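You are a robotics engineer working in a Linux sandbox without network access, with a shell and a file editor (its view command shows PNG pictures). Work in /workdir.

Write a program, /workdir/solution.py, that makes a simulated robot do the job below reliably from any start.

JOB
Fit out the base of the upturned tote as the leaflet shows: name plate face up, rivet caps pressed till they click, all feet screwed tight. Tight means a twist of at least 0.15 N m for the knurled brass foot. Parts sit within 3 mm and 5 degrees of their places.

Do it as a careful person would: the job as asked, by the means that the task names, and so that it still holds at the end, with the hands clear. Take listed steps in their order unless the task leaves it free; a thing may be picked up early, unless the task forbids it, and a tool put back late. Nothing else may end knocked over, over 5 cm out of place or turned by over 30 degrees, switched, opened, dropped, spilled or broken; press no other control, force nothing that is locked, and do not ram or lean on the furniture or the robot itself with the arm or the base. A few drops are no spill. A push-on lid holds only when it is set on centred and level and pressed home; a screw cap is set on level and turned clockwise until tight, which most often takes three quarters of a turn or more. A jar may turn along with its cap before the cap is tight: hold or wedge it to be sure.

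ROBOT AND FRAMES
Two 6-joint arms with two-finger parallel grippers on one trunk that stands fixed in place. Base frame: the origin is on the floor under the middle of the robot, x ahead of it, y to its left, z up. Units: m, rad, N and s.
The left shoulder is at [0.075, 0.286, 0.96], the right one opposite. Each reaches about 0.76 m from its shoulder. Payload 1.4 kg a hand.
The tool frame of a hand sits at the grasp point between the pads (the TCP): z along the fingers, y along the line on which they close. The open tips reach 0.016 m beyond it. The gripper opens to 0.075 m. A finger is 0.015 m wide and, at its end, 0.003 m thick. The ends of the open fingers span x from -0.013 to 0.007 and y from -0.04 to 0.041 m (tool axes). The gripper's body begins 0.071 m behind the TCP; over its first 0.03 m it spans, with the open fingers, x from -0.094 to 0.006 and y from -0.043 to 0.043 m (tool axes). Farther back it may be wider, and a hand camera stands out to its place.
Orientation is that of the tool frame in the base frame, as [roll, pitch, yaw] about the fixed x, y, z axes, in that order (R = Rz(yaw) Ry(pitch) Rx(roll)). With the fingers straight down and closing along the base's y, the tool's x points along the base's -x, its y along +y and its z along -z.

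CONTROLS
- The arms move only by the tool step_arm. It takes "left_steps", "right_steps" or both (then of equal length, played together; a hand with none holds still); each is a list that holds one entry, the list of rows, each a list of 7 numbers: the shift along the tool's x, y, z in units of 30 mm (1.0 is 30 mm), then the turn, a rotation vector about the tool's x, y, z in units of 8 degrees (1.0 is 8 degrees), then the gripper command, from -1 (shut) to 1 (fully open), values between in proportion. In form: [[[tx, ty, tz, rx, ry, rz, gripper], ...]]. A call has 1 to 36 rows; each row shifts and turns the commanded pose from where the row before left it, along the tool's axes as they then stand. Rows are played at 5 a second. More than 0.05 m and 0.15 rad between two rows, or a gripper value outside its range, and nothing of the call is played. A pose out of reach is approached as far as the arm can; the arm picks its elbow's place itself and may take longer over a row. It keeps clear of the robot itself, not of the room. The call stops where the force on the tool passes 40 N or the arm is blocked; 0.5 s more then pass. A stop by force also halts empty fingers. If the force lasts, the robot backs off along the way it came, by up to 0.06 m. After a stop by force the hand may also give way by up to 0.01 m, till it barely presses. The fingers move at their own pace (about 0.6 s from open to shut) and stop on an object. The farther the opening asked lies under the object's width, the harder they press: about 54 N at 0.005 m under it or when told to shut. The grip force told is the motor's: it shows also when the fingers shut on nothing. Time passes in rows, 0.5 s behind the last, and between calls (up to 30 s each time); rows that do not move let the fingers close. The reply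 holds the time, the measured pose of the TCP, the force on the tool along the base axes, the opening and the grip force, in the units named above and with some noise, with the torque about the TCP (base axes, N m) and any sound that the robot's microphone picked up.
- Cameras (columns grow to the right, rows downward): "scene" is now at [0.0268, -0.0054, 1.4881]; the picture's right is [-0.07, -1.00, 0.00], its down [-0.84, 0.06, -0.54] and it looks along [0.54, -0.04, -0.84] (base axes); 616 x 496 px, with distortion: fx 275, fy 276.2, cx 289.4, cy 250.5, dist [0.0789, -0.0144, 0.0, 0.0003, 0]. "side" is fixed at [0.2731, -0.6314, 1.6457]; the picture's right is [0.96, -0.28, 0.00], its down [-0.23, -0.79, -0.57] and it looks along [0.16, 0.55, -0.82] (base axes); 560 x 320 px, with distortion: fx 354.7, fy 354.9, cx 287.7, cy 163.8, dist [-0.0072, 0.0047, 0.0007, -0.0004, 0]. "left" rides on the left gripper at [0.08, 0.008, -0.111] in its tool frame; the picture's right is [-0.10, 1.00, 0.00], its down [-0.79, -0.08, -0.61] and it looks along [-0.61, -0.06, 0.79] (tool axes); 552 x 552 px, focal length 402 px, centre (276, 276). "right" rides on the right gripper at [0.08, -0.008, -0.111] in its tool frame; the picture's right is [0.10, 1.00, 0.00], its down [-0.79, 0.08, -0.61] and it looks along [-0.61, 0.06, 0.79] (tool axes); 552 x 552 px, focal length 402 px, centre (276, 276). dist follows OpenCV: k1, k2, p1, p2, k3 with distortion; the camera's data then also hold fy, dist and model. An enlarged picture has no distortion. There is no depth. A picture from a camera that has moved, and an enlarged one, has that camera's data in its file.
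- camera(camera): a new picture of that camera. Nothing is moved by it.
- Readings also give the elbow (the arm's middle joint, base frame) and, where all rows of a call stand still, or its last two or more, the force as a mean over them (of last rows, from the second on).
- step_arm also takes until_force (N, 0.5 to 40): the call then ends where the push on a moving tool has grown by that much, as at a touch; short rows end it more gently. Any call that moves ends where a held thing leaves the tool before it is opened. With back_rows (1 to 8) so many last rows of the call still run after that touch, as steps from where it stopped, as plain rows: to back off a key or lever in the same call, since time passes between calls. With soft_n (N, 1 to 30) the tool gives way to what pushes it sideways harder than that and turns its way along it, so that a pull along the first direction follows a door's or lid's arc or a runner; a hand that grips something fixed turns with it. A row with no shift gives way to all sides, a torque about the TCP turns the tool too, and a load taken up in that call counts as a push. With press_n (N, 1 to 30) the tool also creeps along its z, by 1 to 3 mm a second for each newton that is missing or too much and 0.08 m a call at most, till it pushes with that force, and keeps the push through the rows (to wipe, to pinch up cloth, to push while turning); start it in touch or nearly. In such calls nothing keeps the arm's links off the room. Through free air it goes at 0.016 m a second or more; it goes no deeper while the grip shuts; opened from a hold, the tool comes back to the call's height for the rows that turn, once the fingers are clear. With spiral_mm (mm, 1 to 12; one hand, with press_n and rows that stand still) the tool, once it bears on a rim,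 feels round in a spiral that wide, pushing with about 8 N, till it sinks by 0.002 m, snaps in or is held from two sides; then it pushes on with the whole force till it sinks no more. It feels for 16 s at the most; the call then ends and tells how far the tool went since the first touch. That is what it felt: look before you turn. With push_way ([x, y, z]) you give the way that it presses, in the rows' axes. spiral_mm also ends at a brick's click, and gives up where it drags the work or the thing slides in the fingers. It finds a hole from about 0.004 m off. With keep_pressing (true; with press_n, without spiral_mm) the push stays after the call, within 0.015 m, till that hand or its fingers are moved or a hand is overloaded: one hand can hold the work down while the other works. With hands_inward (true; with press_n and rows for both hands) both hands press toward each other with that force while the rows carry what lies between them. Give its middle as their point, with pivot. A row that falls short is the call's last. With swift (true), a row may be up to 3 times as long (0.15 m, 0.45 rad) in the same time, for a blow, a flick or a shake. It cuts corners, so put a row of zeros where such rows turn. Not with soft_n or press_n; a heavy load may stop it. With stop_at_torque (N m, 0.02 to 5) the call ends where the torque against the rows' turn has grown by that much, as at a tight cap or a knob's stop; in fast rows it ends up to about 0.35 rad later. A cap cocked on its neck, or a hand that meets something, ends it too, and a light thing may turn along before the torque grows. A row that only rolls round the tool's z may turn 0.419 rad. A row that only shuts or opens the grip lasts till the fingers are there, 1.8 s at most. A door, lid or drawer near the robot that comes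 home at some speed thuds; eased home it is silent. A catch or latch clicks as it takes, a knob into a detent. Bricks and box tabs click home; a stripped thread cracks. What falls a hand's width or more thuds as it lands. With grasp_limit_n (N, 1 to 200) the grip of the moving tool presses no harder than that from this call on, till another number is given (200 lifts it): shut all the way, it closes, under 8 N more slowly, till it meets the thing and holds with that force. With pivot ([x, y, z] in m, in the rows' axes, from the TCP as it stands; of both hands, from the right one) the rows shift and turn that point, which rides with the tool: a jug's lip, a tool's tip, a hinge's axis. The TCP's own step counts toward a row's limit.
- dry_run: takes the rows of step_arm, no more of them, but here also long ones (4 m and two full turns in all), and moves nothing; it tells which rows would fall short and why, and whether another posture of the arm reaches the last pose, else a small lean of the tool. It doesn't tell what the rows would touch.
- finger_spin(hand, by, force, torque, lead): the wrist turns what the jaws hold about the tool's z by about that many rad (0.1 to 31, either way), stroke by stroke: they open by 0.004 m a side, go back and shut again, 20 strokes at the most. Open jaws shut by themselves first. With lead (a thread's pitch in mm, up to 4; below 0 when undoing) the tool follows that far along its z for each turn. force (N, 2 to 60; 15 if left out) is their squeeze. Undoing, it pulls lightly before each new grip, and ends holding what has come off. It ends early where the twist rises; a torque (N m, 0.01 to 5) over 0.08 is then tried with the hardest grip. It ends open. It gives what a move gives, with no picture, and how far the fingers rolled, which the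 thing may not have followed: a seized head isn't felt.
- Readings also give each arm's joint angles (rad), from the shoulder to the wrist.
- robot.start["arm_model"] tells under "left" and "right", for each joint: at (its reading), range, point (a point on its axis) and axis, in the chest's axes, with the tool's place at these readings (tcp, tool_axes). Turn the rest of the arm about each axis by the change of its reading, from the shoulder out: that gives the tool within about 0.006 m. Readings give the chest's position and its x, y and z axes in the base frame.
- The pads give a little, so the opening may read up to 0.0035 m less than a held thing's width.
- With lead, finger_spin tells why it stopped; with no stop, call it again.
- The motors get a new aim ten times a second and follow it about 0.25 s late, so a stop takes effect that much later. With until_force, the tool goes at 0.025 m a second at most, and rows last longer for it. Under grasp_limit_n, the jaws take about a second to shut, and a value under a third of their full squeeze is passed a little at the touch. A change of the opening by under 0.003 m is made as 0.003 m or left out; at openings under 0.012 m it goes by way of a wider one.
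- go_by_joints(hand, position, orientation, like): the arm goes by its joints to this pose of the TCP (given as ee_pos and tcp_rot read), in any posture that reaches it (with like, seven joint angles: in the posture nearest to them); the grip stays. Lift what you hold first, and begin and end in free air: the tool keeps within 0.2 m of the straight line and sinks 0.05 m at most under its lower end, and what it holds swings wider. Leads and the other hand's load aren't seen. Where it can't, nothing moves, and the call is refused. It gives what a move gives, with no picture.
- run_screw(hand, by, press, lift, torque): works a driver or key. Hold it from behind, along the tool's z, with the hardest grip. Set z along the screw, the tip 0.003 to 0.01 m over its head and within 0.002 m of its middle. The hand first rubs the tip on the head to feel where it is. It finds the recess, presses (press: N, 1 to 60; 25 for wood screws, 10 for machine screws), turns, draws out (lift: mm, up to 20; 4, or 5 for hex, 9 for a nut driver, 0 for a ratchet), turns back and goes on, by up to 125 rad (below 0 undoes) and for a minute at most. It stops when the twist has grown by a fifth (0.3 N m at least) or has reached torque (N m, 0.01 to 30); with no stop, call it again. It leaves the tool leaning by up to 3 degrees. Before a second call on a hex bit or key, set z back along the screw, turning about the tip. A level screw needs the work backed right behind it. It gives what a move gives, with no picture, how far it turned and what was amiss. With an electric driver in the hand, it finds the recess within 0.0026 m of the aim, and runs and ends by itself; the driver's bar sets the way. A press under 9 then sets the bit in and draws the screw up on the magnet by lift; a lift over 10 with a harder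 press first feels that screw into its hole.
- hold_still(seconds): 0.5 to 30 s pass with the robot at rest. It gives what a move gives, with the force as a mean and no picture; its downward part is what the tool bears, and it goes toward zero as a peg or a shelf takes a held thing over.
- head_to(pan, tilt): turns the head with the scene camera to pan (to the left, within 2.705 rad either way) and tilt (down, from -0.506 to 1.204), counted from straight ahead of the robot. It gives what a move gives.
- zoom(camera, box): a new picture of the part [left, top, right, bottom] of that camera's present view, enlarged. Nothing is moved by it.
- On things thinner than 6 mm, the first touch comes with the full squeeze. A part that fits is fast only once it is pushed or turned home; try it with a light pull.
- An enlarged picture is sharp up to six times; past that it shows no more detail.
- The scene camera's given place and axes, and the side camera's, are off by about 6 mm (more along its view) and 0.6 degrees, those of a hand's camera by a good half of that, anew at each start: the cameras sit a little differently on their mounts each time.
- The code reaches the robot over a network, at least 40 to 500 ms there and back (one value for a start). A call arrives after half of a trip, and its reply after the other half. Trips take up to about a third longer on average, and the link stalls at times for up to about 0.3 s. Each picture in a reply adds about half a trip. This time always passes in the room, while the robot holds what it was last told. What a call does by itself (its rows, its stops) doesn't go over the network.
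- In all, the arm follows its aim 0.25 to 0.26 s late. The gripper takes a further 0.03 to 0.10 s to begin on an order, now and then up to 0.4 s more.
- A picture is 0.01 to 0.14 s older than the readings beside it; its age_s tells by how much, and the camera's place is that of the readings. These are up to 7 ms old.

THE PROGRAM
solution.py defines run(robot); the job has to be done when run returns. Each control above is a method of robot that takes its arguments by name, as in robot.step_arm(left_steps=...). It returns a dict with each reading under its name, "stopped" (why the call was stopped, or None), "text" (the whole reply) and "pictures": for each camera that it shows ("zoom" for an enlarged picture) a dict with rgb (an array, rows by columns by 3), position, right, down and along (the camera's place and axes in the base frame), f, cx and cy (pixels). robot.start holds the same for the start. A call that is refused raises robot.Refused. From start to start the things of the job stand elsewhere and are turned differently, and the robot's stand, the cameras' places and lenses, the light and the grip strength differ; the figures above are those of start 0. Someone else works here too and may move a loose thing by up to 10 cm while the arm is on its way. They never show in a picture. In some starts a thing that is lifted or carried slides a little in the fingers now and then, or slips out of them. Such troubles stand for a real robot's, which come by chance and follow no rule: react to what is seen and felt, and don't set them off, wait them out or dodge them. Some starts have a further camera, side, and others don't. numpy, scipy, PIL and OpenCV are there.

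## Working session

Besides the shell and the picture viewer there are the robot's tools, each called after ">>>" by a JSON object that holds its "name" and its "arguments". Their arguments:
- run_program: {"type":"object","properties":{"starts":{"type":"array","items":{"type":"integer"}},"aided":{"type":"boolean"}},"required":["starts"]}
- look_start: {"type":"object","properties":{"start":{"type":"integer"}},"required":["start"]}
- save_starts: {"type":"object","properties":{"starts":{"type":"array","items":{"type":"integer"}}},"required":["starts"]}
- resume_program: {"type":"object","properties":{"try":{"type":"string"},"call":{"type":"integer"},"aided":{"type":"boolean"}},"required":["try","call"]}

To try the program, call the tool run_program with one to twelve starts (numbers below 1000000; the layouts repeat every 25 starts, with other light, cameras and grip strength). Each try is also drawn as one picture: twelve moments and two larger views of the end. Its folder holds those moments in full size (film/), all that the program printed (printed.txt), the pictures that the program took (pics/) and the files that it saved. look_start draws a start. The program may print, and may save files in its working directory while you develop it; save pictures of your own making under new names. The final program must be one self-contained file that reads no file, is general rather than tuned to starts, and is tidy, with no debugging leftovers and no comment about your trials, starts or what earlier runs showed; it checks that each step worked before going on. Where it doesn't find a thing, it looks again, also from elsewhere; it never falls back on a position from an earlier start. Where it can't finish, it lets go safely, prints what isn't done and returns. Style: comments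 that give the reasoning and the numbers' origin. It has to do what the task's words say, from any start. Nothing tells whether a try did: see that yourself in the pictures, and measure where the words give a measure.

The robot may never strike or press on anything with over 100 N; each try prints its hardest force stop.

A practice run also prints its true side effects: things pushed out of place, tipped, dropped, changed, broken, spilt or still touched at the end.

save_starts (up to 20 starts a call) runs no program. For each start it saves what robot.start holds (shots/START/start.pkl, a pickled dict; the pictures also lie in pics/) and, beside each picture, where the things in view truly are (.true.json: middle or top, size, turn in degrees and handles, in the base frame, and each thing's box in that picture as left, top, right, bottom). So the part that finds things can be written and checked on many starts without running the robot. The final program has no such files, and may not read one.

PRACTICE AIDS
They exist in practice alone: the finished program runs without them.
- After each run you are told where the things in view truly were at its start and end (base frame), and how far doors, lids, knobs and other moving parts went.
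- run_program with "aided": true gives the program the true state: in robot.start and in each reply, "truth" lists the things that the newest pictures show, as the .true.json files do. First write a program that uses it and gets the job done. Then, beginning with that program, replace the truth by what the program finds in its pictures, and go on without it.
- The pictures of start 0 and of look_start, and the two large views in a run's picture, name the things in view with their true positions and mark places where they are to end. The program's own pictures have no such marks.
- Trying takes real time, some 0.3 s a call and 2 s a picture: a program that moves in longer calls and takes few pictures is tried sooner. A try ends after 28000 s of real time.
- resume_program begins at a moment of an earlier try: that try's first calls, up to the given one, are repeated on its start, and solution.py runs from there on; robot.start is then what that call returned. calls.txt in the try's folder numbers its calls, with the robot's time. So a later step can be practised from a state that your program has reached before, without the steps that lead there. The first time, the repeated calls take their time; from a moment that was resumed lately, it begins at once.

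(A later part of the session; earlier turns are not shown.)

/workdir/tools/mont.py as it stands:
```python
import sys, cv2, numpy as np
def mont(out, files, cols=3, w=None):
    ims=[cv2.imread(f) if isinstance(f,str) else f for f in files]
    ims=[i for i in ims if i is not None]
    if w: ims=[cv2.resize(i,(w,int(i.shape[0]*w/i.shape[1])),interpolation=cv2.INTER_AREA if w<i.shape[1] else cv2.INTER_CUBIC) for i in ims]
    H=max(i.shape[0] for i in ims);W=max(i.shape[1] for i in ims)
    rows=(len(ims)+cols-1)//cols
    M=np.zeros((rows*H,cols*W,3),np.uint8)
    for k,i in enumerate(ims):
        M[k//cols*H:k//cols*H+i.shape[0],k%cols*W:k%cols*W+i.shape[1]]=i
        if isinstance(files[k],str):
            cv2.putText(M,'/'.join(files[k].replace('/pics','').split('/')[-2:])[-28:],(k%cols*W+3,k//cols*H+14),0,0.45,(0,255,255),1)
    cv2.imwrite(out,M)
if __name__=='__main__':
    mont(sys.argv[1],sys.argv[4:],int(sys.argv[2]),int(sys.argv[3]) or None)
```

View /workdir/tmp/a.png

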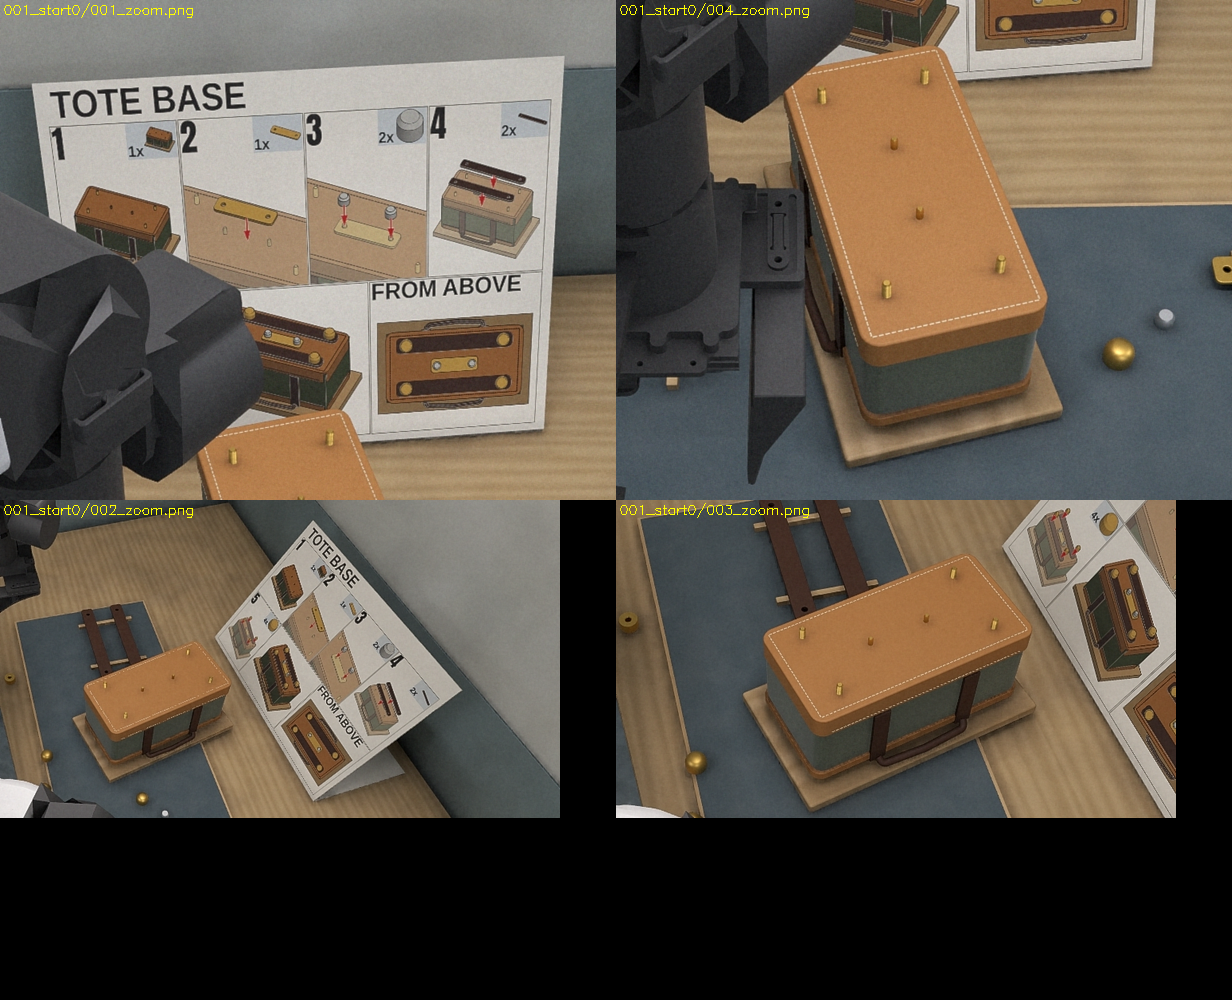

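View /workdir/tmp/b.png

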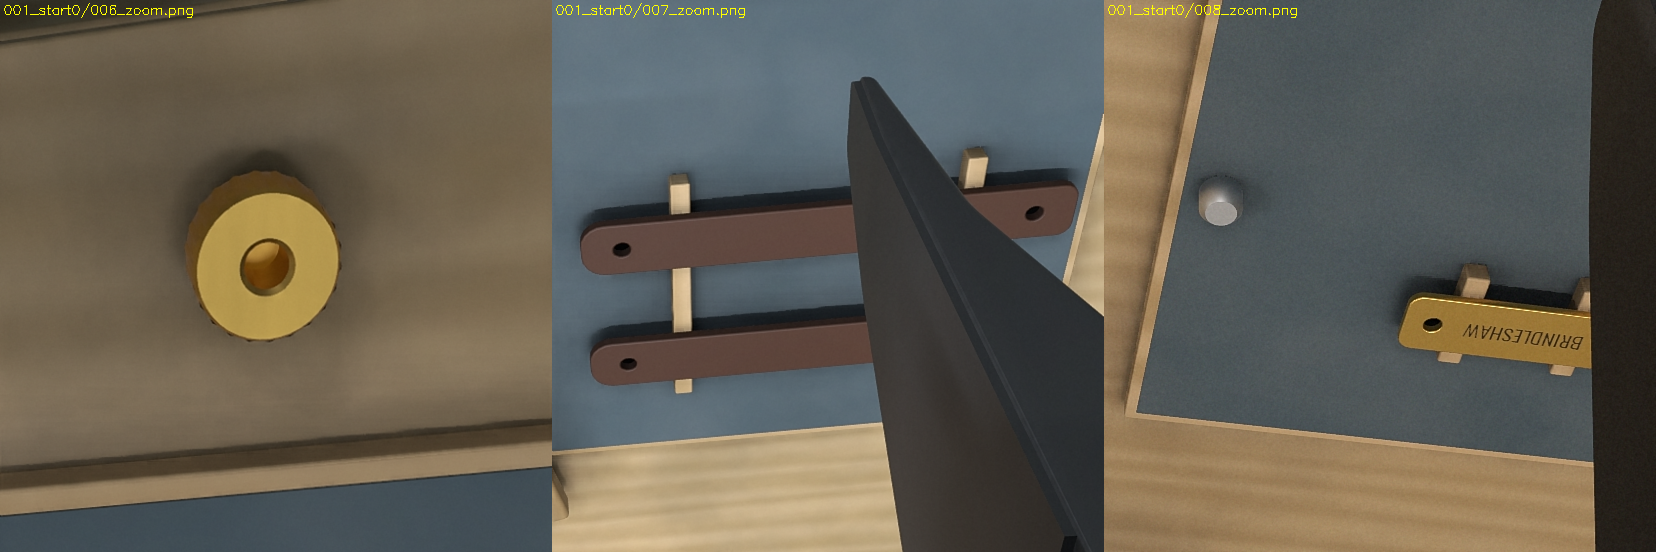

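View /workdir/tmp/c.png

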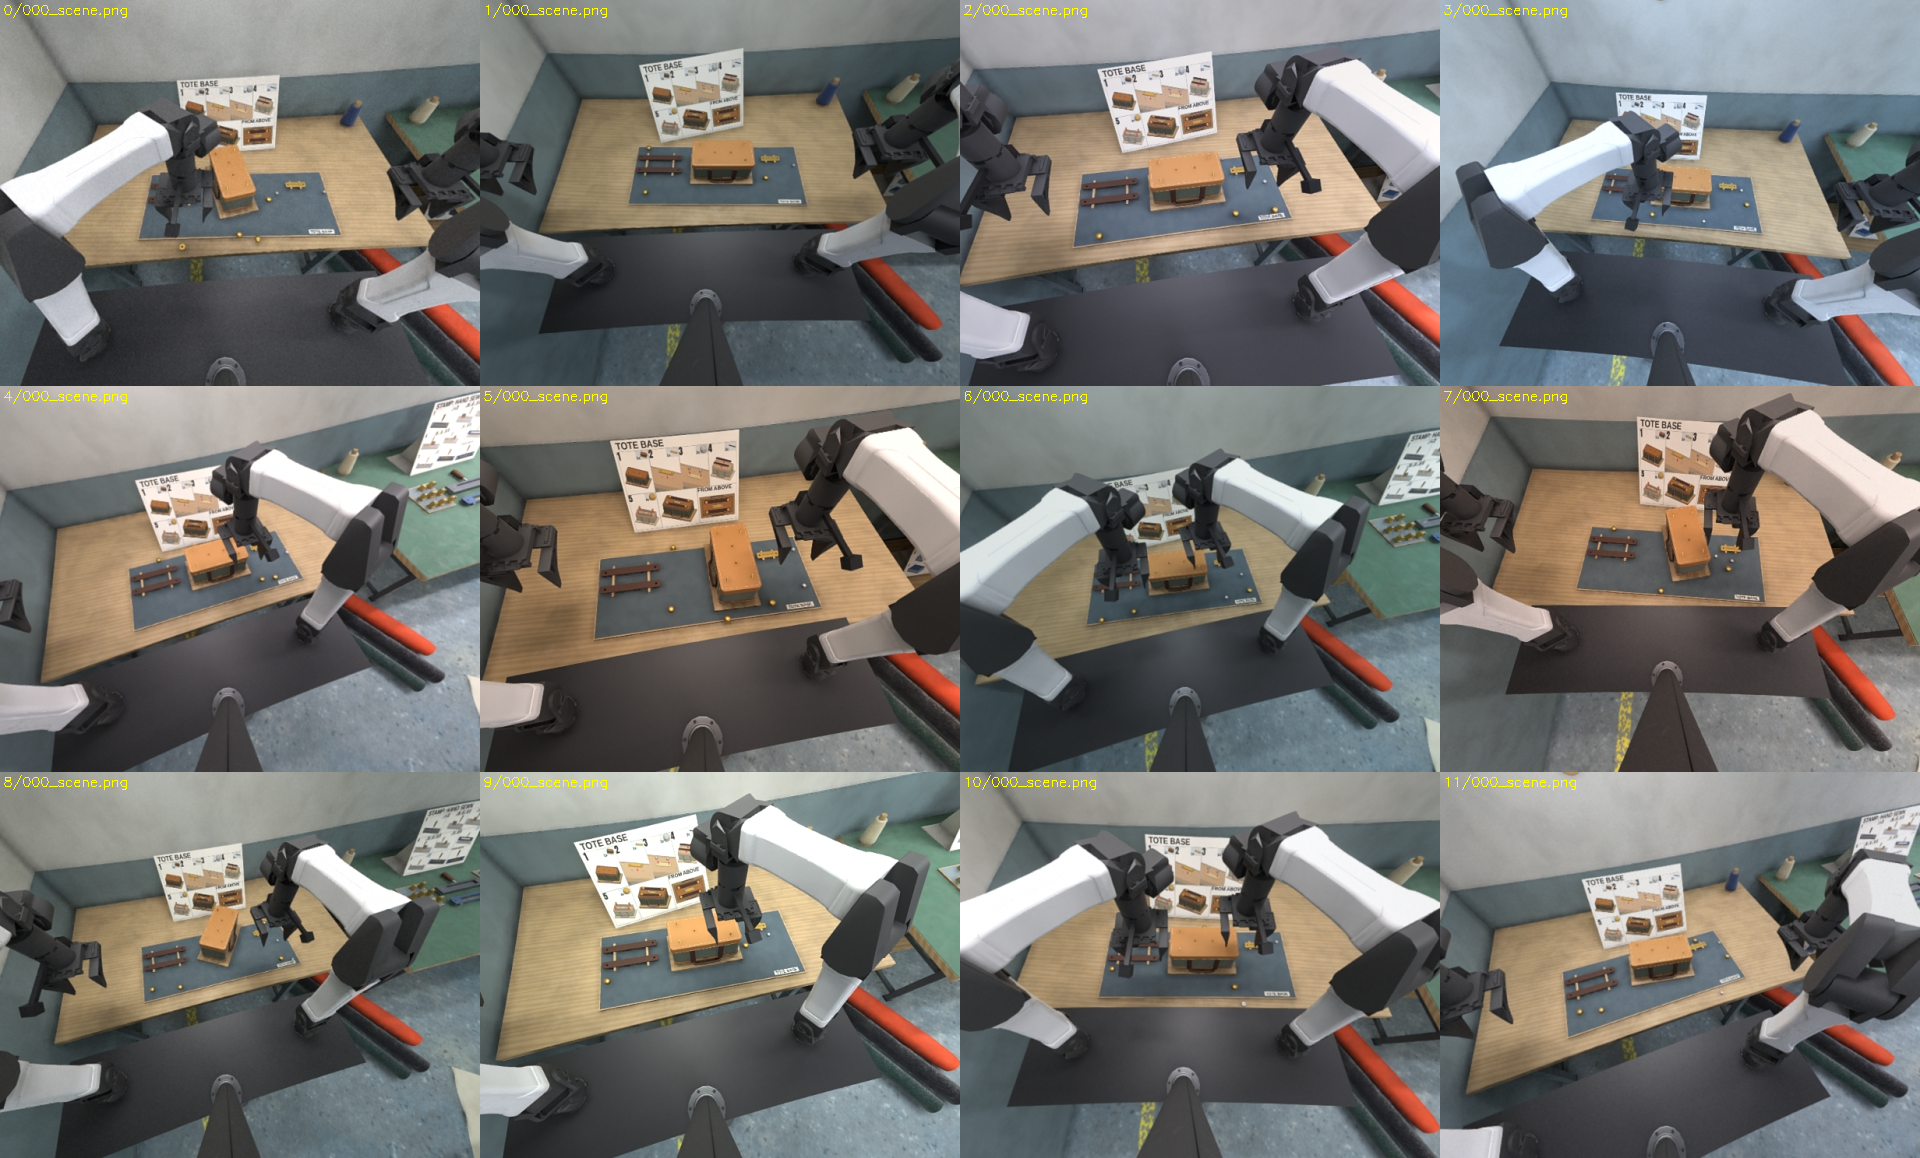

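```bash
cd /workdir; cat > tools/tab.py <<'E'
import json,glob,sys,pickle
for s in sys.argv[1:]:
    seen={}
    for f in glob.glob(f'shots/{s}/pics/*.true.json'):
        for t in json.load(open(f))['things']:
            seen[(t['name'],tuple(t['centre']))]=t
    d=pickle.load(open(f'shots/{s}/start.pkl','rb'))
    print('==',s,list(d['pictures']),d['left_ee_pos'],d['right_ee_pos'],d['head pan, tilt'],d['chest position'], d['pictures']['scene']['position'], d['pictures']['scene']['f'], d['pictures']['left']['f'],d['pictures']['left']['rgb'].shape)
    print('   '+' | '.join(f"{k[0].split()[-1]} {k[1][0]:.3f},{k[1][1]:.3f},{k[1][2]:.3f} y{t['yaw']:.0f}"+(f" T{t['tilt']}" if t['tilt'] else '') for k,t in sorted(seen.items())))
    print('   sizes', {k[0].split()[-1]:t['size'] for k,t in seen.items()} if s in '01' else '')
E
python3 tools/tab.py 0 1 2 3 4 5 6 7 8 9 10 11
```

```text
== 0 ['scene', 'right', 'left', 'side'] [0.2704, 0.0605, 1.0231] [0.2492, -0.479, 1.0227] [-0.075, 0.997] [-0.0002, 0.0002, 0.96] [ 0.0268 -0.0054  1.4881] 275.0 401.8 (552, 552, 3)
   plate 0.539,-0.335,0.758 y-93 | foot 0.303,0.128,0.748 y-172 T180 | foot 0.313,-0.142,0.752 y-161 T32 | foot 0.333,-0.077,0.757 y146 | foot 0.475,-0.211,0.757 y61 | runner 0.500,0.167,0.759 y-93 | runner 0.566,0.164,0.759 y-93 | cap 0.497,-0.442,0.754 y101 | cap 0.503,-0.250,0.754 y-39 | board 0.476,-0.087,0.748 y-93 | bag 0.546,-0.061,0.818 y11
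   sizes {'bag': [0.27, 0.156, 0.138], 'runner': [0.204, 0.026, 0.005], 'plate': [0.082, 0.024, 0.003], 'cap': [0.014, 0.013, 0.01], 'foot': [0.022, 0.021, 0.016], 'board': [0.74, 0.3, 0.017]}
== 1 ['scene', 'right', 'left', 'side'] [0.254, 0.4741, 1.022] [0.2699, -0.451, 1.022] [-0.031, 1.141] [-0.0, 0.0001, 0.9599] [ 0.0165 -0.002   1.4782] 240.7 401.8 (552, 552, 3)
   plate 0.515,-0.312,0.758 y-92 | foot 0.367,0.242,0.757 y178 | foot 0.418,-0.277,0.757 y162 | foot 0.585,-0.091,0.757 y-144 | foot 0.597,0.247,0.757 y71 | runner 0.473,0.190,0.759 y-92 | runner 0.539,0.188,0.759 y-92 | cap 0.475,-0.408,0.754 y-85 | bag 0.470,-0.085,0.818 y-92
   sizes {'bag': [0.27, 0.156, 0.138], 'runner': [0.204, 0.026, 0.005], 'plate': [0.082, 0.024, 0.003], 'cap': [0.014, 0.013, 0.01], 'foot': [0.022, 0.021, 0.016]}
== 2 ['scene', 'right', 'left', 'side'] [0.3083, 0.3008, 1.0235] [0.3128, -0.2376, 1.0235] [-0.134, 1.014] [-0.0, -0.0, 0.9599] [ 0.0253 -0.0097  1.4868] 296.8 401.8 (552, 552, 3)
   plate 0.550,-0.295,0.758 y-90 | foot 0.351,0.236,0.757 y-50 | foot 0.364,-0.366,0.757 y62 | foot 0.368,-0.228,0.757 y-77 | foot 0.647,-0.082,0.748 y-162 | runner 0.487,0.205,0.759 y-90 | runner 0.553,0.205,0.759 y-90 | cap 0.484,-0.370,0.754 y-94 | cap 0.617,-0.237,0.754 y95 | board 0.475,-0.050,0.748 y-90 | bag 0.495,-0.070,0.818 y-90
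   sizes 
== 3 ['scene', 'right', 'left', 'side'] [0.2587, 0.09, 1.0232] [0.2548, -0.4727, 1.0235] [0.082, 1.009] [0.0001, -0.0001, 0.96] [0.0261 0.0059 1.4873] 234.6 401.8 (552, 552, 3)
   plate 0.550,-0.245,0.758 y-90 | foot 0.369,0.101,0.757 y141 | foot 0.457,-0.320,0.757 y70 | foot 0.611,-0.103,0.757 y162 | foot 0.641,0.024,0.748 y110 | runner 0.487,0.255,0.759 y-90 | runner 0.553,0.255,0.759 y-90 | cap 0.356,-0.127,0.754 y13 | cap 0.533,-0.307,0.754 y-165 | board 0.475,0.000,0.748 y-90 | bag 0.495,-0.020,0.818 y-90
   sizes 
== 4 ['scene', 'right', 'left', 'side'] [0.2772, 0.4403, 1.0216] [0.2868, -0.1714, 1.0234] [-0.328, 1.089] [-0.0001, -0.0, 0.96] [ 0.0169 -0.0215  1.4816] 236.8 401.8 (552, 552, 3)
   plate 0.505,-0.343,0.758 y-91 | foot 0.324,-0.345,0.757 y179 | foot 0.332,-0.286,0.757 y-16 | foot 0.581,0.131,0.757 y20 | foot 0.610,-0.049,0.748 y121 T180 | runner 0.447,0.158,0.759 y-91 | runner 0.513,0.157,0.759 y-91 | cap 0.428,-0.454,0.754 y-19 | board 0.432,-0.097,0.748 y-91 | bag 0.452,-0.117,0.818 y-91
   sizes 
== 5 ['scene', 'right', 'left', 'side'] [0.3023, 0.2984, 1.0231] [0.277, -0.2794, 1.0239] [-0.168, 1.087] [0.0001, 0.0001, 0.96] [ 0.0197 -0.0111  1.4817] 296.1 401.8 (552, 552, 3)
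   plate 0.458,-0.329,0.758 y-91 | foot 0.240,-0.130,0.757 y177 | foot 0.270,-0.287,0.757 y-133 | foot 0.304,0.047,0.757 y173 | foot 0.553,0.015,0.752 y167 T31 | runner 0.407,0.172,0.759 y-91 | runner 0.473,0.171,0.759 y-91 | cap 0.314,-0.414,0.754 y-35 | cap 0.464,-0.429,0.754 y8 | board 0.389,-0.082,0.748 y-91 | bag 0.404,-0.175,0.818 y178
   sizes 
== 6 ['scene', 'right', 'left', 'side'] [0.2667, 0.0752, 1.0241] [0.3016, -0.1425, 1.0233] [-0.209, 1.082] [0.0, 0.0, 0.96] [ 0.0196 -0.014   1.4821] 226.9 401.8 (552, 552, 3)
   plate 0.458,-0.295,0.758 y-95 | foot 0.288,-0.364,0.757 y-153 | foot 0.293,0.272,0.757 y9 | foot 0.300,0.144,0.757 y-100 | foot 0.549,-0.019,0.757 y49 | runner 0.438,0.208,0.759 y-95 | runner 0.504,0.203,0.759 y-95 | cap 0.277,-0.255,0.754 y58 | cap 0.373,-0.359,0.754 y152 | board 0.404,-0.045,0.748 y-95 | bag 0.422,-0.066,0.818 y-95
   sizes 
== 7 ['scene', 'right', 'left', 'side'] [0.2732, 0.4468, 1.0224] [0.2998, -0.147, 1.0244] [0.009, 1.201] [-0.0, -0.0, 0.9598] [1.2000e-02 6.0000e-04 1.4747e+00] 244.0 401.8 (552, 552, 3)
   plate 0.434,-0.266,0.758 y-94 | foot 0.246,0.026,0.757 y-91 | foot 0.342,-0.246,0.757 y112 | foot 0.485,-0.334,0.757 y18 | foot 0.534,0.239,0.757 y-89 | runner 0.406,0.237,0.759 y-94 | runner 0.472,0.233,0.759 y-94 | cap 0.378,-0.265,0.754 y1 | cap 0.400,-0.202,0.754 y-107 | board 0.377,-0.016,0.748 y-94 | bag 0.431,-0.071,0.818 y-169
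   sizes 
== 8 ['scene', 'right', 'left', 'side'] [0.3051, 0.2998, 1.0234] [0.3199, -0.2669, 1.0243] [-0.269, 1.072] [-0.0002, -0.0001, 0.9598] [ 0.0194 -0.018   1.4828] 225.5 401.8 (552, 552, 3)
   plate 0.557,-0.357,0.758 y-90 | foot 0.361,0.099,0.757 y2 | foot 0.380,-0.396,0.757 y153 | foot 0.383,0.217,0.757 y-112 | foot 0.615,-0.399,0.757 y111 | runner 0.495,0.144,0.759 y-90 | runner 0.561,0.143,0.759 y-90 | cap 0.361,-0.446,0.754 y-35 | cap 0.483,-0.420,0.754 y-152 | board 0.482,-0.111,0.748 y-90 | bag 0.556,-0.138,0.818 y-32
   sizes 
== 9 ['scene', 'right', 'left', 'side'] [0.2714, 0.4489, 1.0207] [0.2994, -0.1469, 1.0236] [-0.23, 1.105] [0.0001, -0.0001, 0.96] [ 0.0177 -0.0149  1.4806] 279.3 401.8 (552, 552, 3)
   plate 0.490,-0.338,0.758 y-93 | foot 0.392,0.253,0.757 y6 | foot 0.418,-0.272,0.757 y76 | foot 0.561,-0.229,0.757 y84 | foot 0.590,-0.010,0.752 y126 T36 | runner 0.450,0.164,0.759 y-93 | runner 0.516,0.161,0.759 y-93 | cap 0.444,-0.376,0.754 y124 | cap 0.598,-0.101,0.745 y158 T180 | board 0.426,-0.090,0.748 y-93 | bag 0.445,-0.111,0.818 y-93
   sizes 
== 10 ['scene', 'right', 'left', 'side'] [0.2532, 0.103, 1.0235] [0.2961, -0.1526, 1.023] [0.005, 1.131] [-0.0, 0.0001, 0.9602] [1.7500e-02 3.0000e-04 1.4789e+00] 256.6 401.8 (552, 552, 3)
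   plate 0.450,-0.295,0.758 y-90 | foot 0.266,-0.193,0.757 y160 | foot 0.340,0.283,0.757 y45 | foot 0.520,0.035,0.757 y148 | foot 0.544,-0.090,0.748 y-11 | runner 0.387,0.205,0.759 y-90 | runner 0.453,0.205,0.759 y-90 | cap 0.203,-0.222,0.745 y79 T180 | cap 0.467,-0.387,0.754 y170 | board 0.375,-0.050,0.748 y-90 | leaflet 0.696,-0.063,0.873 y-93 | bag 0.395,-0.070,0.818 y-90
   sizes 
== 11 ['scene', 'right', 'left', 'side'] [0.3061, 0.3009, 1.023] [0.2132, -0.5061, 1.0236] [-0.342, 0.972] [0.0, -0.0002, 0.96] [ 0.0243 -0.0251  1.4899] 255.2 401.8 (552, 552, 3)
   plate 0.562,-0.371,0.758 y-89 | foot 0.391,0.111,0.757 y-94 | foot 0.411,0.187,0.757 y78 | foot 0.463,-0.473,0.757 y132 | foot 0.600,-0.374,0.757 y-2 | runner 0.492,0.127,0.759 y-89 | runner 0.558,0.128,0.759 y-89 | cap 0.309,-0.366,0.745 y-145 | cap 0.549,-0.478,0.754 y-2 | bag 0.510,-0.168,0.818 y82
   sizes 
```

```bash
cd /workdir; cat > solution.py <<'E'
import pickle, numpy as np, time, os
from scipy.spatial.transform import Rotation as Rot
def run(robot):
    print(os.getcwd(), [m for m in dir(robot) if not m.startswith('_')])
    def st(h,rows,**k):
        t=time.time()
        r=robot.step_arm(**{h+'_steps':[rows]},**k)
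        print(len(rows), rows[0], '->', r['time'], r[h+'_ee_pos'], r[h+'_tcp_rot'], r[h+'_wrist_force'], r[h+'_width'], r['stopped'], list(r['pictures']), round(time.time()-t,2))
        return r
    r=st('right',[[0,0,0,0,0,0,1]]*3)
    print(r['text']); print(r.keys())
    r=st('right',[[0,0,0,0,0,0,1]]*3)
    r=st('right',[[-1,0,0,0,0,0,1]]*4)
    r=st('right',[[0,0,0,0,0,0,1]]*3)
    r=st('right',[[0,1,0,0,0,0,1]]*4)
    r=st('right',[[0,0,0,0,0,0,1]]*3)
    r=st('right',[[0,0,1,0,0,0,1]]*4)
    r=st('right',[[0,0,0,0,0,0,1]]*3)
    for i in range(8): r=st('right',[[0,1/30,0,0,0,0,1]])
    for i in range(8): r=st('right',[[0,-1/30,0,0,0,0,1]])
    for i in range(6): r=st('right',[[1/30,0,0,0,0,0,1]])
    for i in range(6): r=st('right',[[-1/30,0,0,0,0,0,1]])
    for i in range(6): r=st('right',[[0,0,1/30,0,0,0,1]])
    for i in range(6): r=st('right',[[0,0,-1/30,0,0,0,1]])
    for i in range(6): r=st('right',[[0,0,0,0,0,0.5/8,1]])
    for i in range(6): r=st('right',[[0,0,0,0,0,-0.5/8,1]])
    robot.camera(camera='right')
    r=st('right',[[0,0,0,0,0,0,-0.4]]*3)
    robot.camera(camera='right')
    r=st('right',[[0,0,0,0,0,0,-1]]*3)
    r=robot.camera(camera='right')
    print(r['text'], r.keys())
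    r=robot.dry_run(right_steps=[[[-15,0,0,0,0,0,1]]])
    print(r['text'], r.keys())
    r=robot.head_to(pan=0.0,tilt=1.0)
    print(r['text'], r.keys(), list(r['pictures']))
E
```

```text
(no output)
```

>>> {"name": "run_program", "arguments": {"starts": [0], "aided": true}}

```text
start 0: the program ran to its end; ended at 60 s after 67 calls; force stops 0; side effects: none; picture: runs/003_start0/film.png
truly, at the start (base frame, m): upturned tote bag middle [0.546, -0.061, 0.818], turned 11.0 degrees; leather runner middle [0.5, 0.167, 0.759], turned -93.0 degrees; leather runner middle [0.566, 0.164, 0.759], turned -93.0 degrees; brass name plate middle [0.539, -0.335, 0.758], turned -93.0 degrees; rivet cap middle [0.503, -0.25, 0.754], turned -39.0 degrees; rivet cap middle [0.497, -0.442, 0.754], turned 101.0 degrees; knurled brass foot middle [0.303, 0.128, 0.748], turned -172.0 degrees; knurled brass foot middle [0.333, -0.077, 0.757], turned 146.0 degrees; knurled brass foot middle [0.313, -0.142, 0.752], turned -161.0 degrees; knurled brass foot middle [0.475, -0.211, 0.757], turned 61.0 degrees; tote job board middle [0.476, -0.087, 0.748], turned -93.0 degrees
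truly, at the end (base frame, m): upturned tote bag middle [0.546, -0.061, 0.818], turned 11.0 degrees; leather runner middle [0.5, 0.167, 0.759], turned -93.0 degrees; leather runner middle [0.566, 0.164, 0.759], turned -93.0 degrees; brass name plate middle [0.539, -0.335, 0.758], turned -93.0 degrees; rivet cap middle [0.503, -0.25, 0.754], turned -39.0 degrees; rivet cap middle [0.497, -0.442, 0.754], turned 101.0 degrees; knurled brass foot middle [0.303, 0.128, 0.748], turned -172.0 degrees; knurled brass foot middle [0.333, -0.077, 0.757], turned 146.0 degrees; knurled brass foot middle [0.313, -0.142, 0.752], turned -161.0 degrees; knurled brass foot middle [0.475, -0.211, 0.757], turned 61.0 degrees; tote job board middle [0.476, -0.087, 0.748], turned -93.0 degrees
, 0, 0, 0.0625, 1] -> 49.3 [0.3213, -0.361, 0.8985] [-3.133, -0.002, 3.1] [-0.3, -0.9, -0.7] 0.075 None [] 0.32
1 [0, 0, 0, 0, 0, -0.0625, 1] -> 50.1 [0.3213, -0.361, 0.8986] [-3.133, -0.002, 3.1] [-0.9, 0.5, -0.1] 0.075 None [] 0.32
1 [0, 0, 0, 0, 0, -0.0625, 1] -> 51.0 [0.3215, -0.361, 0.8988] [-3.133, -0.002, 3.101] [-0.7, 0.4, -0.6] 0.075 None [] 0.32
1 [0, 0, 0, 0, 0, -0.0625, 1] -> 51.8 [0.3217, -0.3608, 0.8988] [-3.133, 0.0, 3.11] [-3.1, 0.5, -0.4] 0.075 None [] 0.33
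1 [0, 0, 0, 0, 0, -0.0625, 1] -> 52.7 [0.3218, -0.3615, 0.8988] [-3.133, 0.0, 3.117] [0.4, 0.6, -0.4] 0.075 None [] 0.32
1 [0, 0, 0, 0, 0, -0.0625, 1] -> 53.5 [0.3217, -0.3614, 0.8988] [-3.133, 0.0, 3.121] [0.6, 0.0, 0.2] 0.075 None [] 0.54
1 [0, 0, 0, 0, 0, -0.0625, 1] -> 54.4 [0.3217, -0.3617, 0.8989] [-3.133, 0.0, 3.129] [0.2, -0.2, -0.4] 0.075 None [] 0.33
3 [0, 0, 0, 0, 0, 0, -0.4] -> 56.2 [0.3218, -0.3617, 0.8989] [-3.133, 0.0, 3.137] [0.9, 0.0, -0.1] 0.0229 None [] 0.63
3 [0, 0, 0, 0, 0, 0, -1] -> 57.9 [0.3217, -0.3618, 0.8989] [-3.133, 0.0, 3.137] [0.3, 0.1, 0.2] 0.0 None [] 0.54
taken dict_keys(['stopped', 'text', 'taken', 'truth', 'pictures'])
right hand would fall short: row 1 (row 1: joint 4 at its end (1 is at the shoulder); short by 0.26 m and 0.0 rad; no clear posture reaches the last pose from here) dict_keys(['stopped', 'text', 'right hand would fall short', 'truth', 'pictures'])
time: 59.4
left_ee_pos: [0.2705, 0.0604, 1.0231]
left_tcp_rot: [-3.119, 0.028, 3.14]
left_wrist_force: [0.7, -0.1, -0.1]
left_torque: [0.02, 0.0, 0.02]
left_width: 0.075
left_grasp_force: 0.0
left_joint angles: [0.757, 0.284, 0.0, 1.325, 1.497, 1.574, 0.754]
left_elbow: [0.128, 0.235, 1.2129]
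right_ee_pos: [0.3217, -0.3618, 0.8989]
right_tcp_rot: [-3.133, 0.0, 3.137]
right_wrist_force: [-0.6, -0.6, 0.5]
right_torque: [-0.01, -0.03, 0.02]
right_width: 0.0
right_grasp_force: 41.6
right_joint angles: [-0.195, 0.199, 0.0, 1.932, 1.009, 1.58, -0.19]
right_elbow: [0.1311, -0.3138, 1.219]
chest position: [-0.0002, 0.0002, 0.96]
chest axes: [[1.0, 0.0, 0.0], [0.0, 1.0, 0.0], [0.0, 0.0, 1.0]]
head pan, tilt: [0.0, 1.0] dict_keys(['stopped', 'text', 'time', 'left_ee_pos', 'left_tcp_rot', 'left_wrist_force', 'left_torque', 'left_width', 'left_grasp_force', 'left_joint angles', 'left_elbow', 'right_ee_pos', 'right_tcp_rot', 'right_wrist_force', 'right_torque', 'right_width', 'right_grasp_force', 'right_joint angles', 'right_elbow', 'chest position', 'chest axes', 'head pan, tilt', 'truth', 'pictures']) []
```

```bash
cd /workdir; cut -c1-220 runs/002_start0/printed.txt | head -120; ls runs/002_start0/pics | head -20
```

```text
cut: runs/002_start0/printed.txt: No such file or directory
ls: cannot access 'runs/002_start0/pics': No such file or directory
```

```bash
cd /workdir; ls runs; cut -c1-200 runs/003_start0/printed.txt | head -90; ls runs/003_start0/pics | head -20; P=runs/003_start0/pics; python3 tools/mont.py tmp/a.png 3 0 $P/06*_right.png
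```

```text
001_start0
003_start0
/workdir/runs/003_start0 ['Refused', 'start']
3 [0, 0, 0, 0, 0, 0, 1] -> 1.2 [0.2491, -0.4791, 1.0227] [-3.131, -0.002, 3.14] [0.4, -0.6, 0.7] 0.075 None [] 0.54
time: 1.2
left_ee_pos: [0.2706, 0.0603, 1.0231]
left_tcp_rot: [-3.119, 0.028, 3.14]
left_wrist_force: [0.0, -0.5, -0.4]
left_mean force: [-0.12, -0.18, -0.08]
left_torque: [0.01, 0.0, -0.02]
left_width: 0.075
left_grasp_force: 0.0
left_joint angles: [0.757, 0.284, 0.0, 1.323, 1.497, 1.574, 0.754]
left_elbow: [0.128, 0.235, 1.2129]
right_ee_pos: [0.2491, -0.4791, 1.0227]
right_tcp_rot: [-3.131, -0.002, 3.14]
right_wrist_force: [0.4, -0.6, 0.7]
right_mean force: [0.29, -0.26, -0.07]
right_torque: [0.01, -0.01, 0.02]
right_width: 0.075
right_grasp_force: 0.0
right_joint angles: [-0.651, 0.091, 0.0, 1.56, 1.485, 1.58, -0.649]
right_elbow: [0.095, -0.327, 1.223]
right joints allow a turn about the tool's z of: [2.967, -1.396]
chest position: [-0.0002, 0.0002, 0.96]
chest axes: [[1.0, 0.0, 0.0], [0.0, 1.0, 0.0], [0.0, 0.0, 1.0]]
head pan, tilt: [-0.075, 0.997]
dict_keys(['stopped', 'text', 'time', 'left_ee_pos', 'left_tcp_rot', 'left_wrist_force', 'left_mean force', 'left_torque', 'left_width', 'left_grasp_force', 'left_joint angles', 'left_elbow', 'right_e
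3 [0, 0, 0, 0, 0, 0, 1] -> 2.5 [0.2491, -0.4791, 1.0226] [-3.131, -0.002, 3.14] [-0.2, -0.4, 0.3] 0.075 None [] 0.5
4 [-1, 0, 0, 0, 0, 0, 1] -> 3.7 [0.3218, -0.4791, 1.0216] [-3.131, 0.005, 3.14] [-4.4, 1.4, -3.1] 0.075 None [] 0.52
3 [0, 0, 0, 0, 0, 0, 1] -> 5.0 [0.3217, -0.4791, 1.0217] [-3.131, 0.005, -3.141] [-2.2, 1.3, -1.1] 0.075 None [] 0.51
4 [0, 1, 0, 0, 0, 0, 1] -> 6.4 [0.3235, -0.3602, 1.018] [-3.14, -0.003, -3.142] [3.1, -1.6, 2.0] 0.075 None [] 0.62
3 [0, 0, 0, 0, 0, 0, 1] -> 7.7 [0.3234, -0.36, 1.018] [3.142, -0.003, -3.142] [1.8, -0.7, 0.3] 0.075 None [] 0.71
4 [0, 0, 1, 0, 0, 0, 1] -> 9.1 [0.3214, -0.3608, 0.9013] [-3.138, 0.007, 3.14] [2.0, 0.1, 1.2] 0.075 None [] 0.61
3 [0, 0, 0, 0, 0, 0, 1] -> 10.3 [0.3214, -0.3603, 0.901] [-3.138, 0.005, -3.141] [0.2, 0.2, 1.5] 0.075 None [] 0.5
1 [0, 0.03333333333333333, 0, 0, 0, 0, 1] -> 11.2 [0.3213, -0.3601, 0.9008] [-3.138, 0.005, 3.138] [0.6, -0.2, 2.4] 0.075 None [] 0.35
1 [0, 0.03333333333333333, 0, 0, 0, 0, 1] -> 12.0 [0.3214, -0.3593, 0.9009] [-3.14, 0.005, 3.14] [0.2, -0.4, 1.1] 0.075 None [] 0.34
1 [0, 0.03333333333333333, 0, 0, 0, 0, 1] -> 12.9 [0.3213, -0.3584, 0.9006] [-3.14, 0.004, -3.141] [-1.2, -0.3, 0.1] 0.075 None [] 0.53
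1 [0, 0.03333333333333333, 0, 0, 0, 0, 1] -> 13.7 [0.3218, -0.3568, 0.9005] [-3.14, 0.004, -3.141] [-0.4, -1.2, 0.4] 0.075 None [] 0.36
1 [0, 0.03333333333333333, 0, 0, 0, 0, 1] -> 14.6 [0.3219, -0.3563, 0.9007] [-3.14, 0.004, -3.141] [0.7, -0.7, 0.7] 0.075 None [] 0.79
1 [0, 0.03333333333333333, 0, 0, 0, 0, 1] -> 15.4 [0.3215, -0.355, 0.8997] [-3.14, 0.002, 3.14] [-5.0, 1.4, -0.6] 0.075 None [] 0.35
1 [0, 0.03333333333333333, 0, 0, 0, 0, 1] -> 16.3 [0.3217, -0.354, 0.8996] [-3.14, 0.002, -3.141] [1.0, -1.1, -0.7] 0.075 None [] 0.35
1 [0, 0.03333333333333333, 0, 0, 0, 0, 1] -> 17.1 [0.3218, -0.3537, 0.8997] [-3.14, 0.002, -3.141] [-0.7, -0.6, 1.0] 0.075 None [] 0.35
1 [0, -0.03333333333333333, 0, 0, 0, 0, 1] -> 18.0 [0.3218, -0.3538, 0.8997] [-3.14, 0.002, -3.141] [-0.9, 0.1, 0.1] 0.075 None [] 0.5
1 [0, -0.03333333333333333, 0, 0, 0, 0, 1] -> 18.8 [0.3218, -0.3541, 0.8997] [-3.14, 0.002, 3.14] [-1.0, 0.4, -0.1] 0.075 None [] 0.33
1 [0, -0.03333333333333333, 0, 0, 0, 0, 1] -> 19.7 [0.3214, -0.3536, 0.8994] [-3.14, 0.002, -3.141] [-0.5, 0.4, -1.7] 0.075 None [] 0.34
1 [0, -0.03333333333333333, 0, 0, 0, 0, 1] -> 20.5 [0.3213, -0.3552, 0.8992] [-3.14, 0.002, 3.138] [0.5, 0.8, -0.2] 0.075 None [] 0.32
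1 [0, -0.03333333333333333, 0, 0, 0, 0, 1] -> 21.4 [0.3206, -0.3564, 0.8993] [-3.14, 0.002, 3.138] [-1.1, 0.2, 0.4] 0.075 None [] 0.32
1 [0, -0.03333333333333333, 0, 0, 0, 0, 1] -> 22.2 [0.3204, -0.3574, 0.8993] [-3.14, 0.002, 3.138] [0.4, 0.4, -0.6] 0.075 None [] 0.34
1 [0, -0.03333333333333333, 0, 0, 0, 0, 1] -> 23.0 [0.3204, -0.3586, 0.8995] [-3.14, 0.002, 3.138] [0.4, 1.7, 0.6] 0.075 None [] 0.51
1 [0, -0.03333333333333333, 0, 0, 0, 0, 1] -> 23.9 [0.3203, -0.3597, 0.8993] [-3.14, 0.002, 3.138] [-0.2, 0.1, -0.7] 0.075 None [] 0.32
1 [0.03333333333333333, 0, 0, 0, 0, 0, 1] -> 24.7 [0.3201, -0.3596, 0.8993] [-3.14, 0.002, 3.138] [2.1, -0.8, -0.4] 0.075 None [] 0.34
1 [0.03333333333333333, 0, 0, 0, 0, 0, 1] -> 25.6 [0.3189, -0.3602, 0.8995] [-3.14, 0.002, 3.138] [2.2, 0.2, 0.9] 0.075 None [] 0.33
1 [0.03333333333333333, 0, 0, 0, 0, 0, 1] -> 26.4 [0.3189, -0.3602, 0.8995] [-3.14, 0.002, 3.138] [1.7, 0.6, -0.8] 0.075 None [] 0.31
1 [0.03333333333333333, 0, 0, 0, 0, 0, 1] -> 27.3 [0.3175, -0.3598, 0.8989] [-3.14, 0.0, 3.138] [1.0, 0.4, 0.4] 0.075 None [] 0.32
1 [0.03333333333333333, 0, 0, 0, 0, 0, 1] -> 28.2 [0.3173, -0.3609, 0.8996] [-3.14, 0.0, 3.138] [3.1, 0.3, -0.1] 0.075 None [] 0.52
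1 [0.03333333333333333, 0, 0, 0, 0, 0, 1] -> 29.0 [0.3164, -0.36, 0.8982] [-3.14, -0.002, 3.138] [3.8, -0.9, 0.9] 0.075 None [] 0.31
1 [-0.03333333333333333, 0, 0, 0, 0, 0, 1] -> 29.8 [0.3162, -0.3602, 0.8982] [-3.14, -0.002, 3.138] [1.1, 0.0, -0.3] 0.075 None [] 0.33
1 [-0.03333333333333333, 0, 0, 0, 0, 0, 1] -> 30.7 [0.3163, -0.3602, 0.8982] [-3.14, -0.002, 3.138] [0.8, 0.3, -1.1] 0.075 None [] 0.35
1 [-0.03333333333333333, 0, 0, 0, 0, 0, 1] -> 31.5 [0.3169, -0.3597, 0.8985] [-3.14, -0.002, 3.14] [-1.3, -0.1, -0.7] 0.075 None [] 0.33
1 [-0.03333333333333333, 0, 0, 0, 0, 0, 1] -> 32.4 [0.3185, -0.3605, 0.899] [-3.138, 0.002, 3.14] [-1.8, 0.8, -1.0] 0.075 None [] 0.32
1 [-0.03333333333333333, 0, 0, 0, 0, 0, 1] -> 33.2 [0.3197, -0.36, 0.8987] [-3.138, 0.002, 3.14] [-2.9, 0.1, -1.3] 0.075 None [] 0.53
1 [-0.03333333333333333, 0, 0, 0, 0, 0, 1] -> 34.1 [0.3204, -0.3608, 0.8986] [-3.138, 0.004, 3.14] [-1.5, 0.5, -0.4] 0.075 None [] 0.32
1 [0, 0, 0.03333333333333333, 0, 0, 0, 1] -> 34.9 [0.3204, -0.3608, 0.8986] [-3.138, 0.004, 3.14] [-1.7, 0.5, -0.1] 0.075 None [] 0.32
1 [0, 0, 0.03333333333333333, 0, 0, 0, 1] -> 35.8 [0.3208, -0.3608, 0.8986] [-3.138, 0.005, 3.14] [-0.2, -0.5, -0.8] 0.075 None [] 0.31
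1 [0, 0, 0.03333333333333333, 0, 0, 0, 1] -> 36.6 [0.3217, -0.3607, 0.8982] [-3.138, 0.007, 3.14] [0.4, -0.3, 0.9] 0.075 None [] 0.32
1 [0, 0, 0.03333333333333333, 0, 0, 0, 1] -> 37.5 [0.3229, -0.3612, 0.8966] [-3.138, 0.009, 3.14] [-1.6, -0.5, 0.3] 0.075 None [] 0.32
1 [0, 0, 0.03333333333333333, 0, 0, 0, 1] -> 38.3 [0.3228, -0.361, 0.8966] [-3.138, 0.009, 3.14] [-1.1, -0.6, 1.2] 0.075 None [] 0.5
1 [0, 0, 0.03333333333333333, 0, 0, 0, 1] -> 39.1 [0.323, -0.3612, 0.8951] [-3.138, 0.009, 3.14] [0.6, -0.1, 0.4] 0.075 None [] 0.32
1 [0, 0, -0.03333333333333333, 0, 0, 0, 1] -> 40.0 [0.3229, -0.3609, 0.8953] [-3.138, 0.009, 3.14] [-0.2, 0.3, 0.4] 0.075 None [] 0.31
1 [0, 0, -0.03333333333333333, 0, 0, 0, 1] -> 40.8 [0.3225, -0.3607, 0.8954] [-3.138, 0.007, 3.14] [1.1, -0.8, -0.3] 0.075 None [] 0.32
1 [0, 0, -0.03333333333333333, 0, 0, 0, 1] -> 41.7 [0.3215, -0.3613, 0.8956] [-3.138, 0.003, 3.138] [-0.2, -0.7, -1.0] 0.075 None [] 0.32
1 [0, 0, -0.03333333333333333, 0, 0, 0, 1] -> 42.5 [0.3215, -0.3608, 0.8955] [-3.138, 0.003, 3.14] [-0.5, -0.1, -0.8] 0.075 None [] 0.33
1 [0, 0, -0.03333333333333333, 0, 0, 0, 1] -> 43.4 [0.3207, -0.3608, 0.8964] [-3.14, 0.0, 3.14] [-0.9, -0.5, -1.1] 0.075 None [] 0.49
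1 [0, 0, -0.03333333333333333, 0, 0, 0, 1] -> 44.2 [0.3209, -0.361, 0.8973] [-3.14, -0.001, 3.138] [-1.0, 0.2, -1.0] 0.075 None [] 0.32
1 [0, 0, 0, 0, 0, 0.0625, 1] -> 45.1 [0.3212, -0.361, 0.8982] [-3.136, -0.002, 3.133] [0.2, -0.5, -0.9] 0.075 None [] 0.32
1 [0, 0, 0, 0, 0, 0.0625, 1] -> 45.9 [0.3217, -0.3614, 0.8985] [-3.131, 0.0, 3.128] [-1.1, 0.3, -0.5] 0.075 None [] 0.33
1 [0, 0, 0, 0, 0, 0.0625, 1] -> 46.8 [0.3221, -0.362, 0.8983] [-3.133, 0.002, 3.117] [-3.8, 2.4, -0.8] 0.075 None [] 0.32
1 [0, 0, 0, 0, 0, 0.0625, 1] -> 47.6 [0.3217, -0.3614, 0.8984] [-3.133, 0.0, 3.115] [-0.8, -0.4, -0.1] 0.075 None [] 0.33
1 [0, 0, 0, 0, 0, 0.0625, 1] -> 48.5 [0.3212, -0.361, 0.8985] [-3.133, -0.002, 3.1] [-1.0, -0.1, -0.2] 0.075 None [] 0.5
1 [0, 0, 0, 0, 0, 0.0625, 1] -> 49.3 [0.3213, -0.361, 0.8985] [-3.133, -0.002, 3.1] [-0.3, -0.9, -0.7] 0.075 None [] 0.32
1 [0, 0, 0, 0, 0, -0.0625, 1] -> 50.1 [0.3213, -0.361, 0.8986] [-3.133, -0.002, 3.1] [-0.9, 0.5, -0.1] 0.075 None [] 0.32
1 [0, 0, 0, 0, 0, -0.0625, 1] -> 51.0 [0.3215, -0.361, 0.8988] [-3.133, -0.002, 3.101] [-0.7, 0.4, -0.6] 0.075 None [] 0.32
1 [0, 0, 0, 0, 0, -0.0625, 1] -> 51.8 [0.3217, -0.3608, 0.8988] [-3.133, 0.0, 3.11] [-3.1, 0.5, -0.4] 0.075 None [] 0.33
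1 [0, 0, 0, 0, 0, -0.0625, 1] -> 52.7 [0.3218, -0.3615, 0.8988] [-3.133, 0.0, 3.117] [0.4, 0.6, -0.4] 0.075 None [] 0.32
1 [0, 0, 0, 0, 0, -0.0625, 1] -> 53.5 [0.3217, -0.3614, 0.8988] [-3.133, 0.0, 3.121] [0.6, 0.0, 0.2] 0.075 None [] 0.54
1 [0, 0, 0, 0, 0, -0.0625, 1] -> 54.4 [0.3217, -0.3617, 0.8989] [-3.133, 0.0, 3.129] [0.2, -0.2, -0.4] 0.075 None [] 0.33
3 [0, 0, 0, 0, 0, 0, -0.4] -> 56.2 [0.3218, -0.3617, 0.8989] [-3.133, 0.0, 3.137] [0.9, 0.0, -0.1] 0.0229 None [] 0.63
3 [0, 0, 0, 0, 0, 0, -1] -> 57.9 [0.3217, -0.3618, 0.8989] [-3.133, 0.0, 3.137] [0.3, 0.1, 0.2] 0.0 None [] 0.54
taken dict_keys(['stopped', 'text', 'taken', 'truth', 'pictures'])
right hand would fall short: row 1 (row 1: joint 4 at its end (1 is at the shoulder); short by 0.26 m and 0.0 rad; no clear posture reaches the last pose from here) dict_keys(['stopped', 'text', 'righ
time: 59.4
000_left.json
000_left.png
000_right.json
000_right.png
000_scene.json
000_scene.png
000_side.json
000_side.png
071_right.json
071_right.png
073_right.json
073_right.png
076_right.json
076_right.png[ WARN:0@0.021] global loadsave.cpp:275 findDecoder imread_('runs/003_start0/pics/06*_right.png'): can't open/read file: check file path/integrity
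Traceback (most recent call last):
  File "/workdir/tools/mont.py", line 15, in <module>
    mont(sys.argv[1],sys.argv[4:],int(sys.argv[2]),int(sys.argv[3]) or None)
    ~~~~^^^^^^^^^^^^^^^^^^^^^^^^^^^^^^^^^^^^^^^^^^^^^^^^^^^^^^^^^^^^^^^^^^^^
  File "/workdir/tools/mont.py", line 6, in mont
    H=max(i.shape[0] for i in ims);W=max(i.shape[1] for i in ims)
ValueError: max() iterable argument is empty
```

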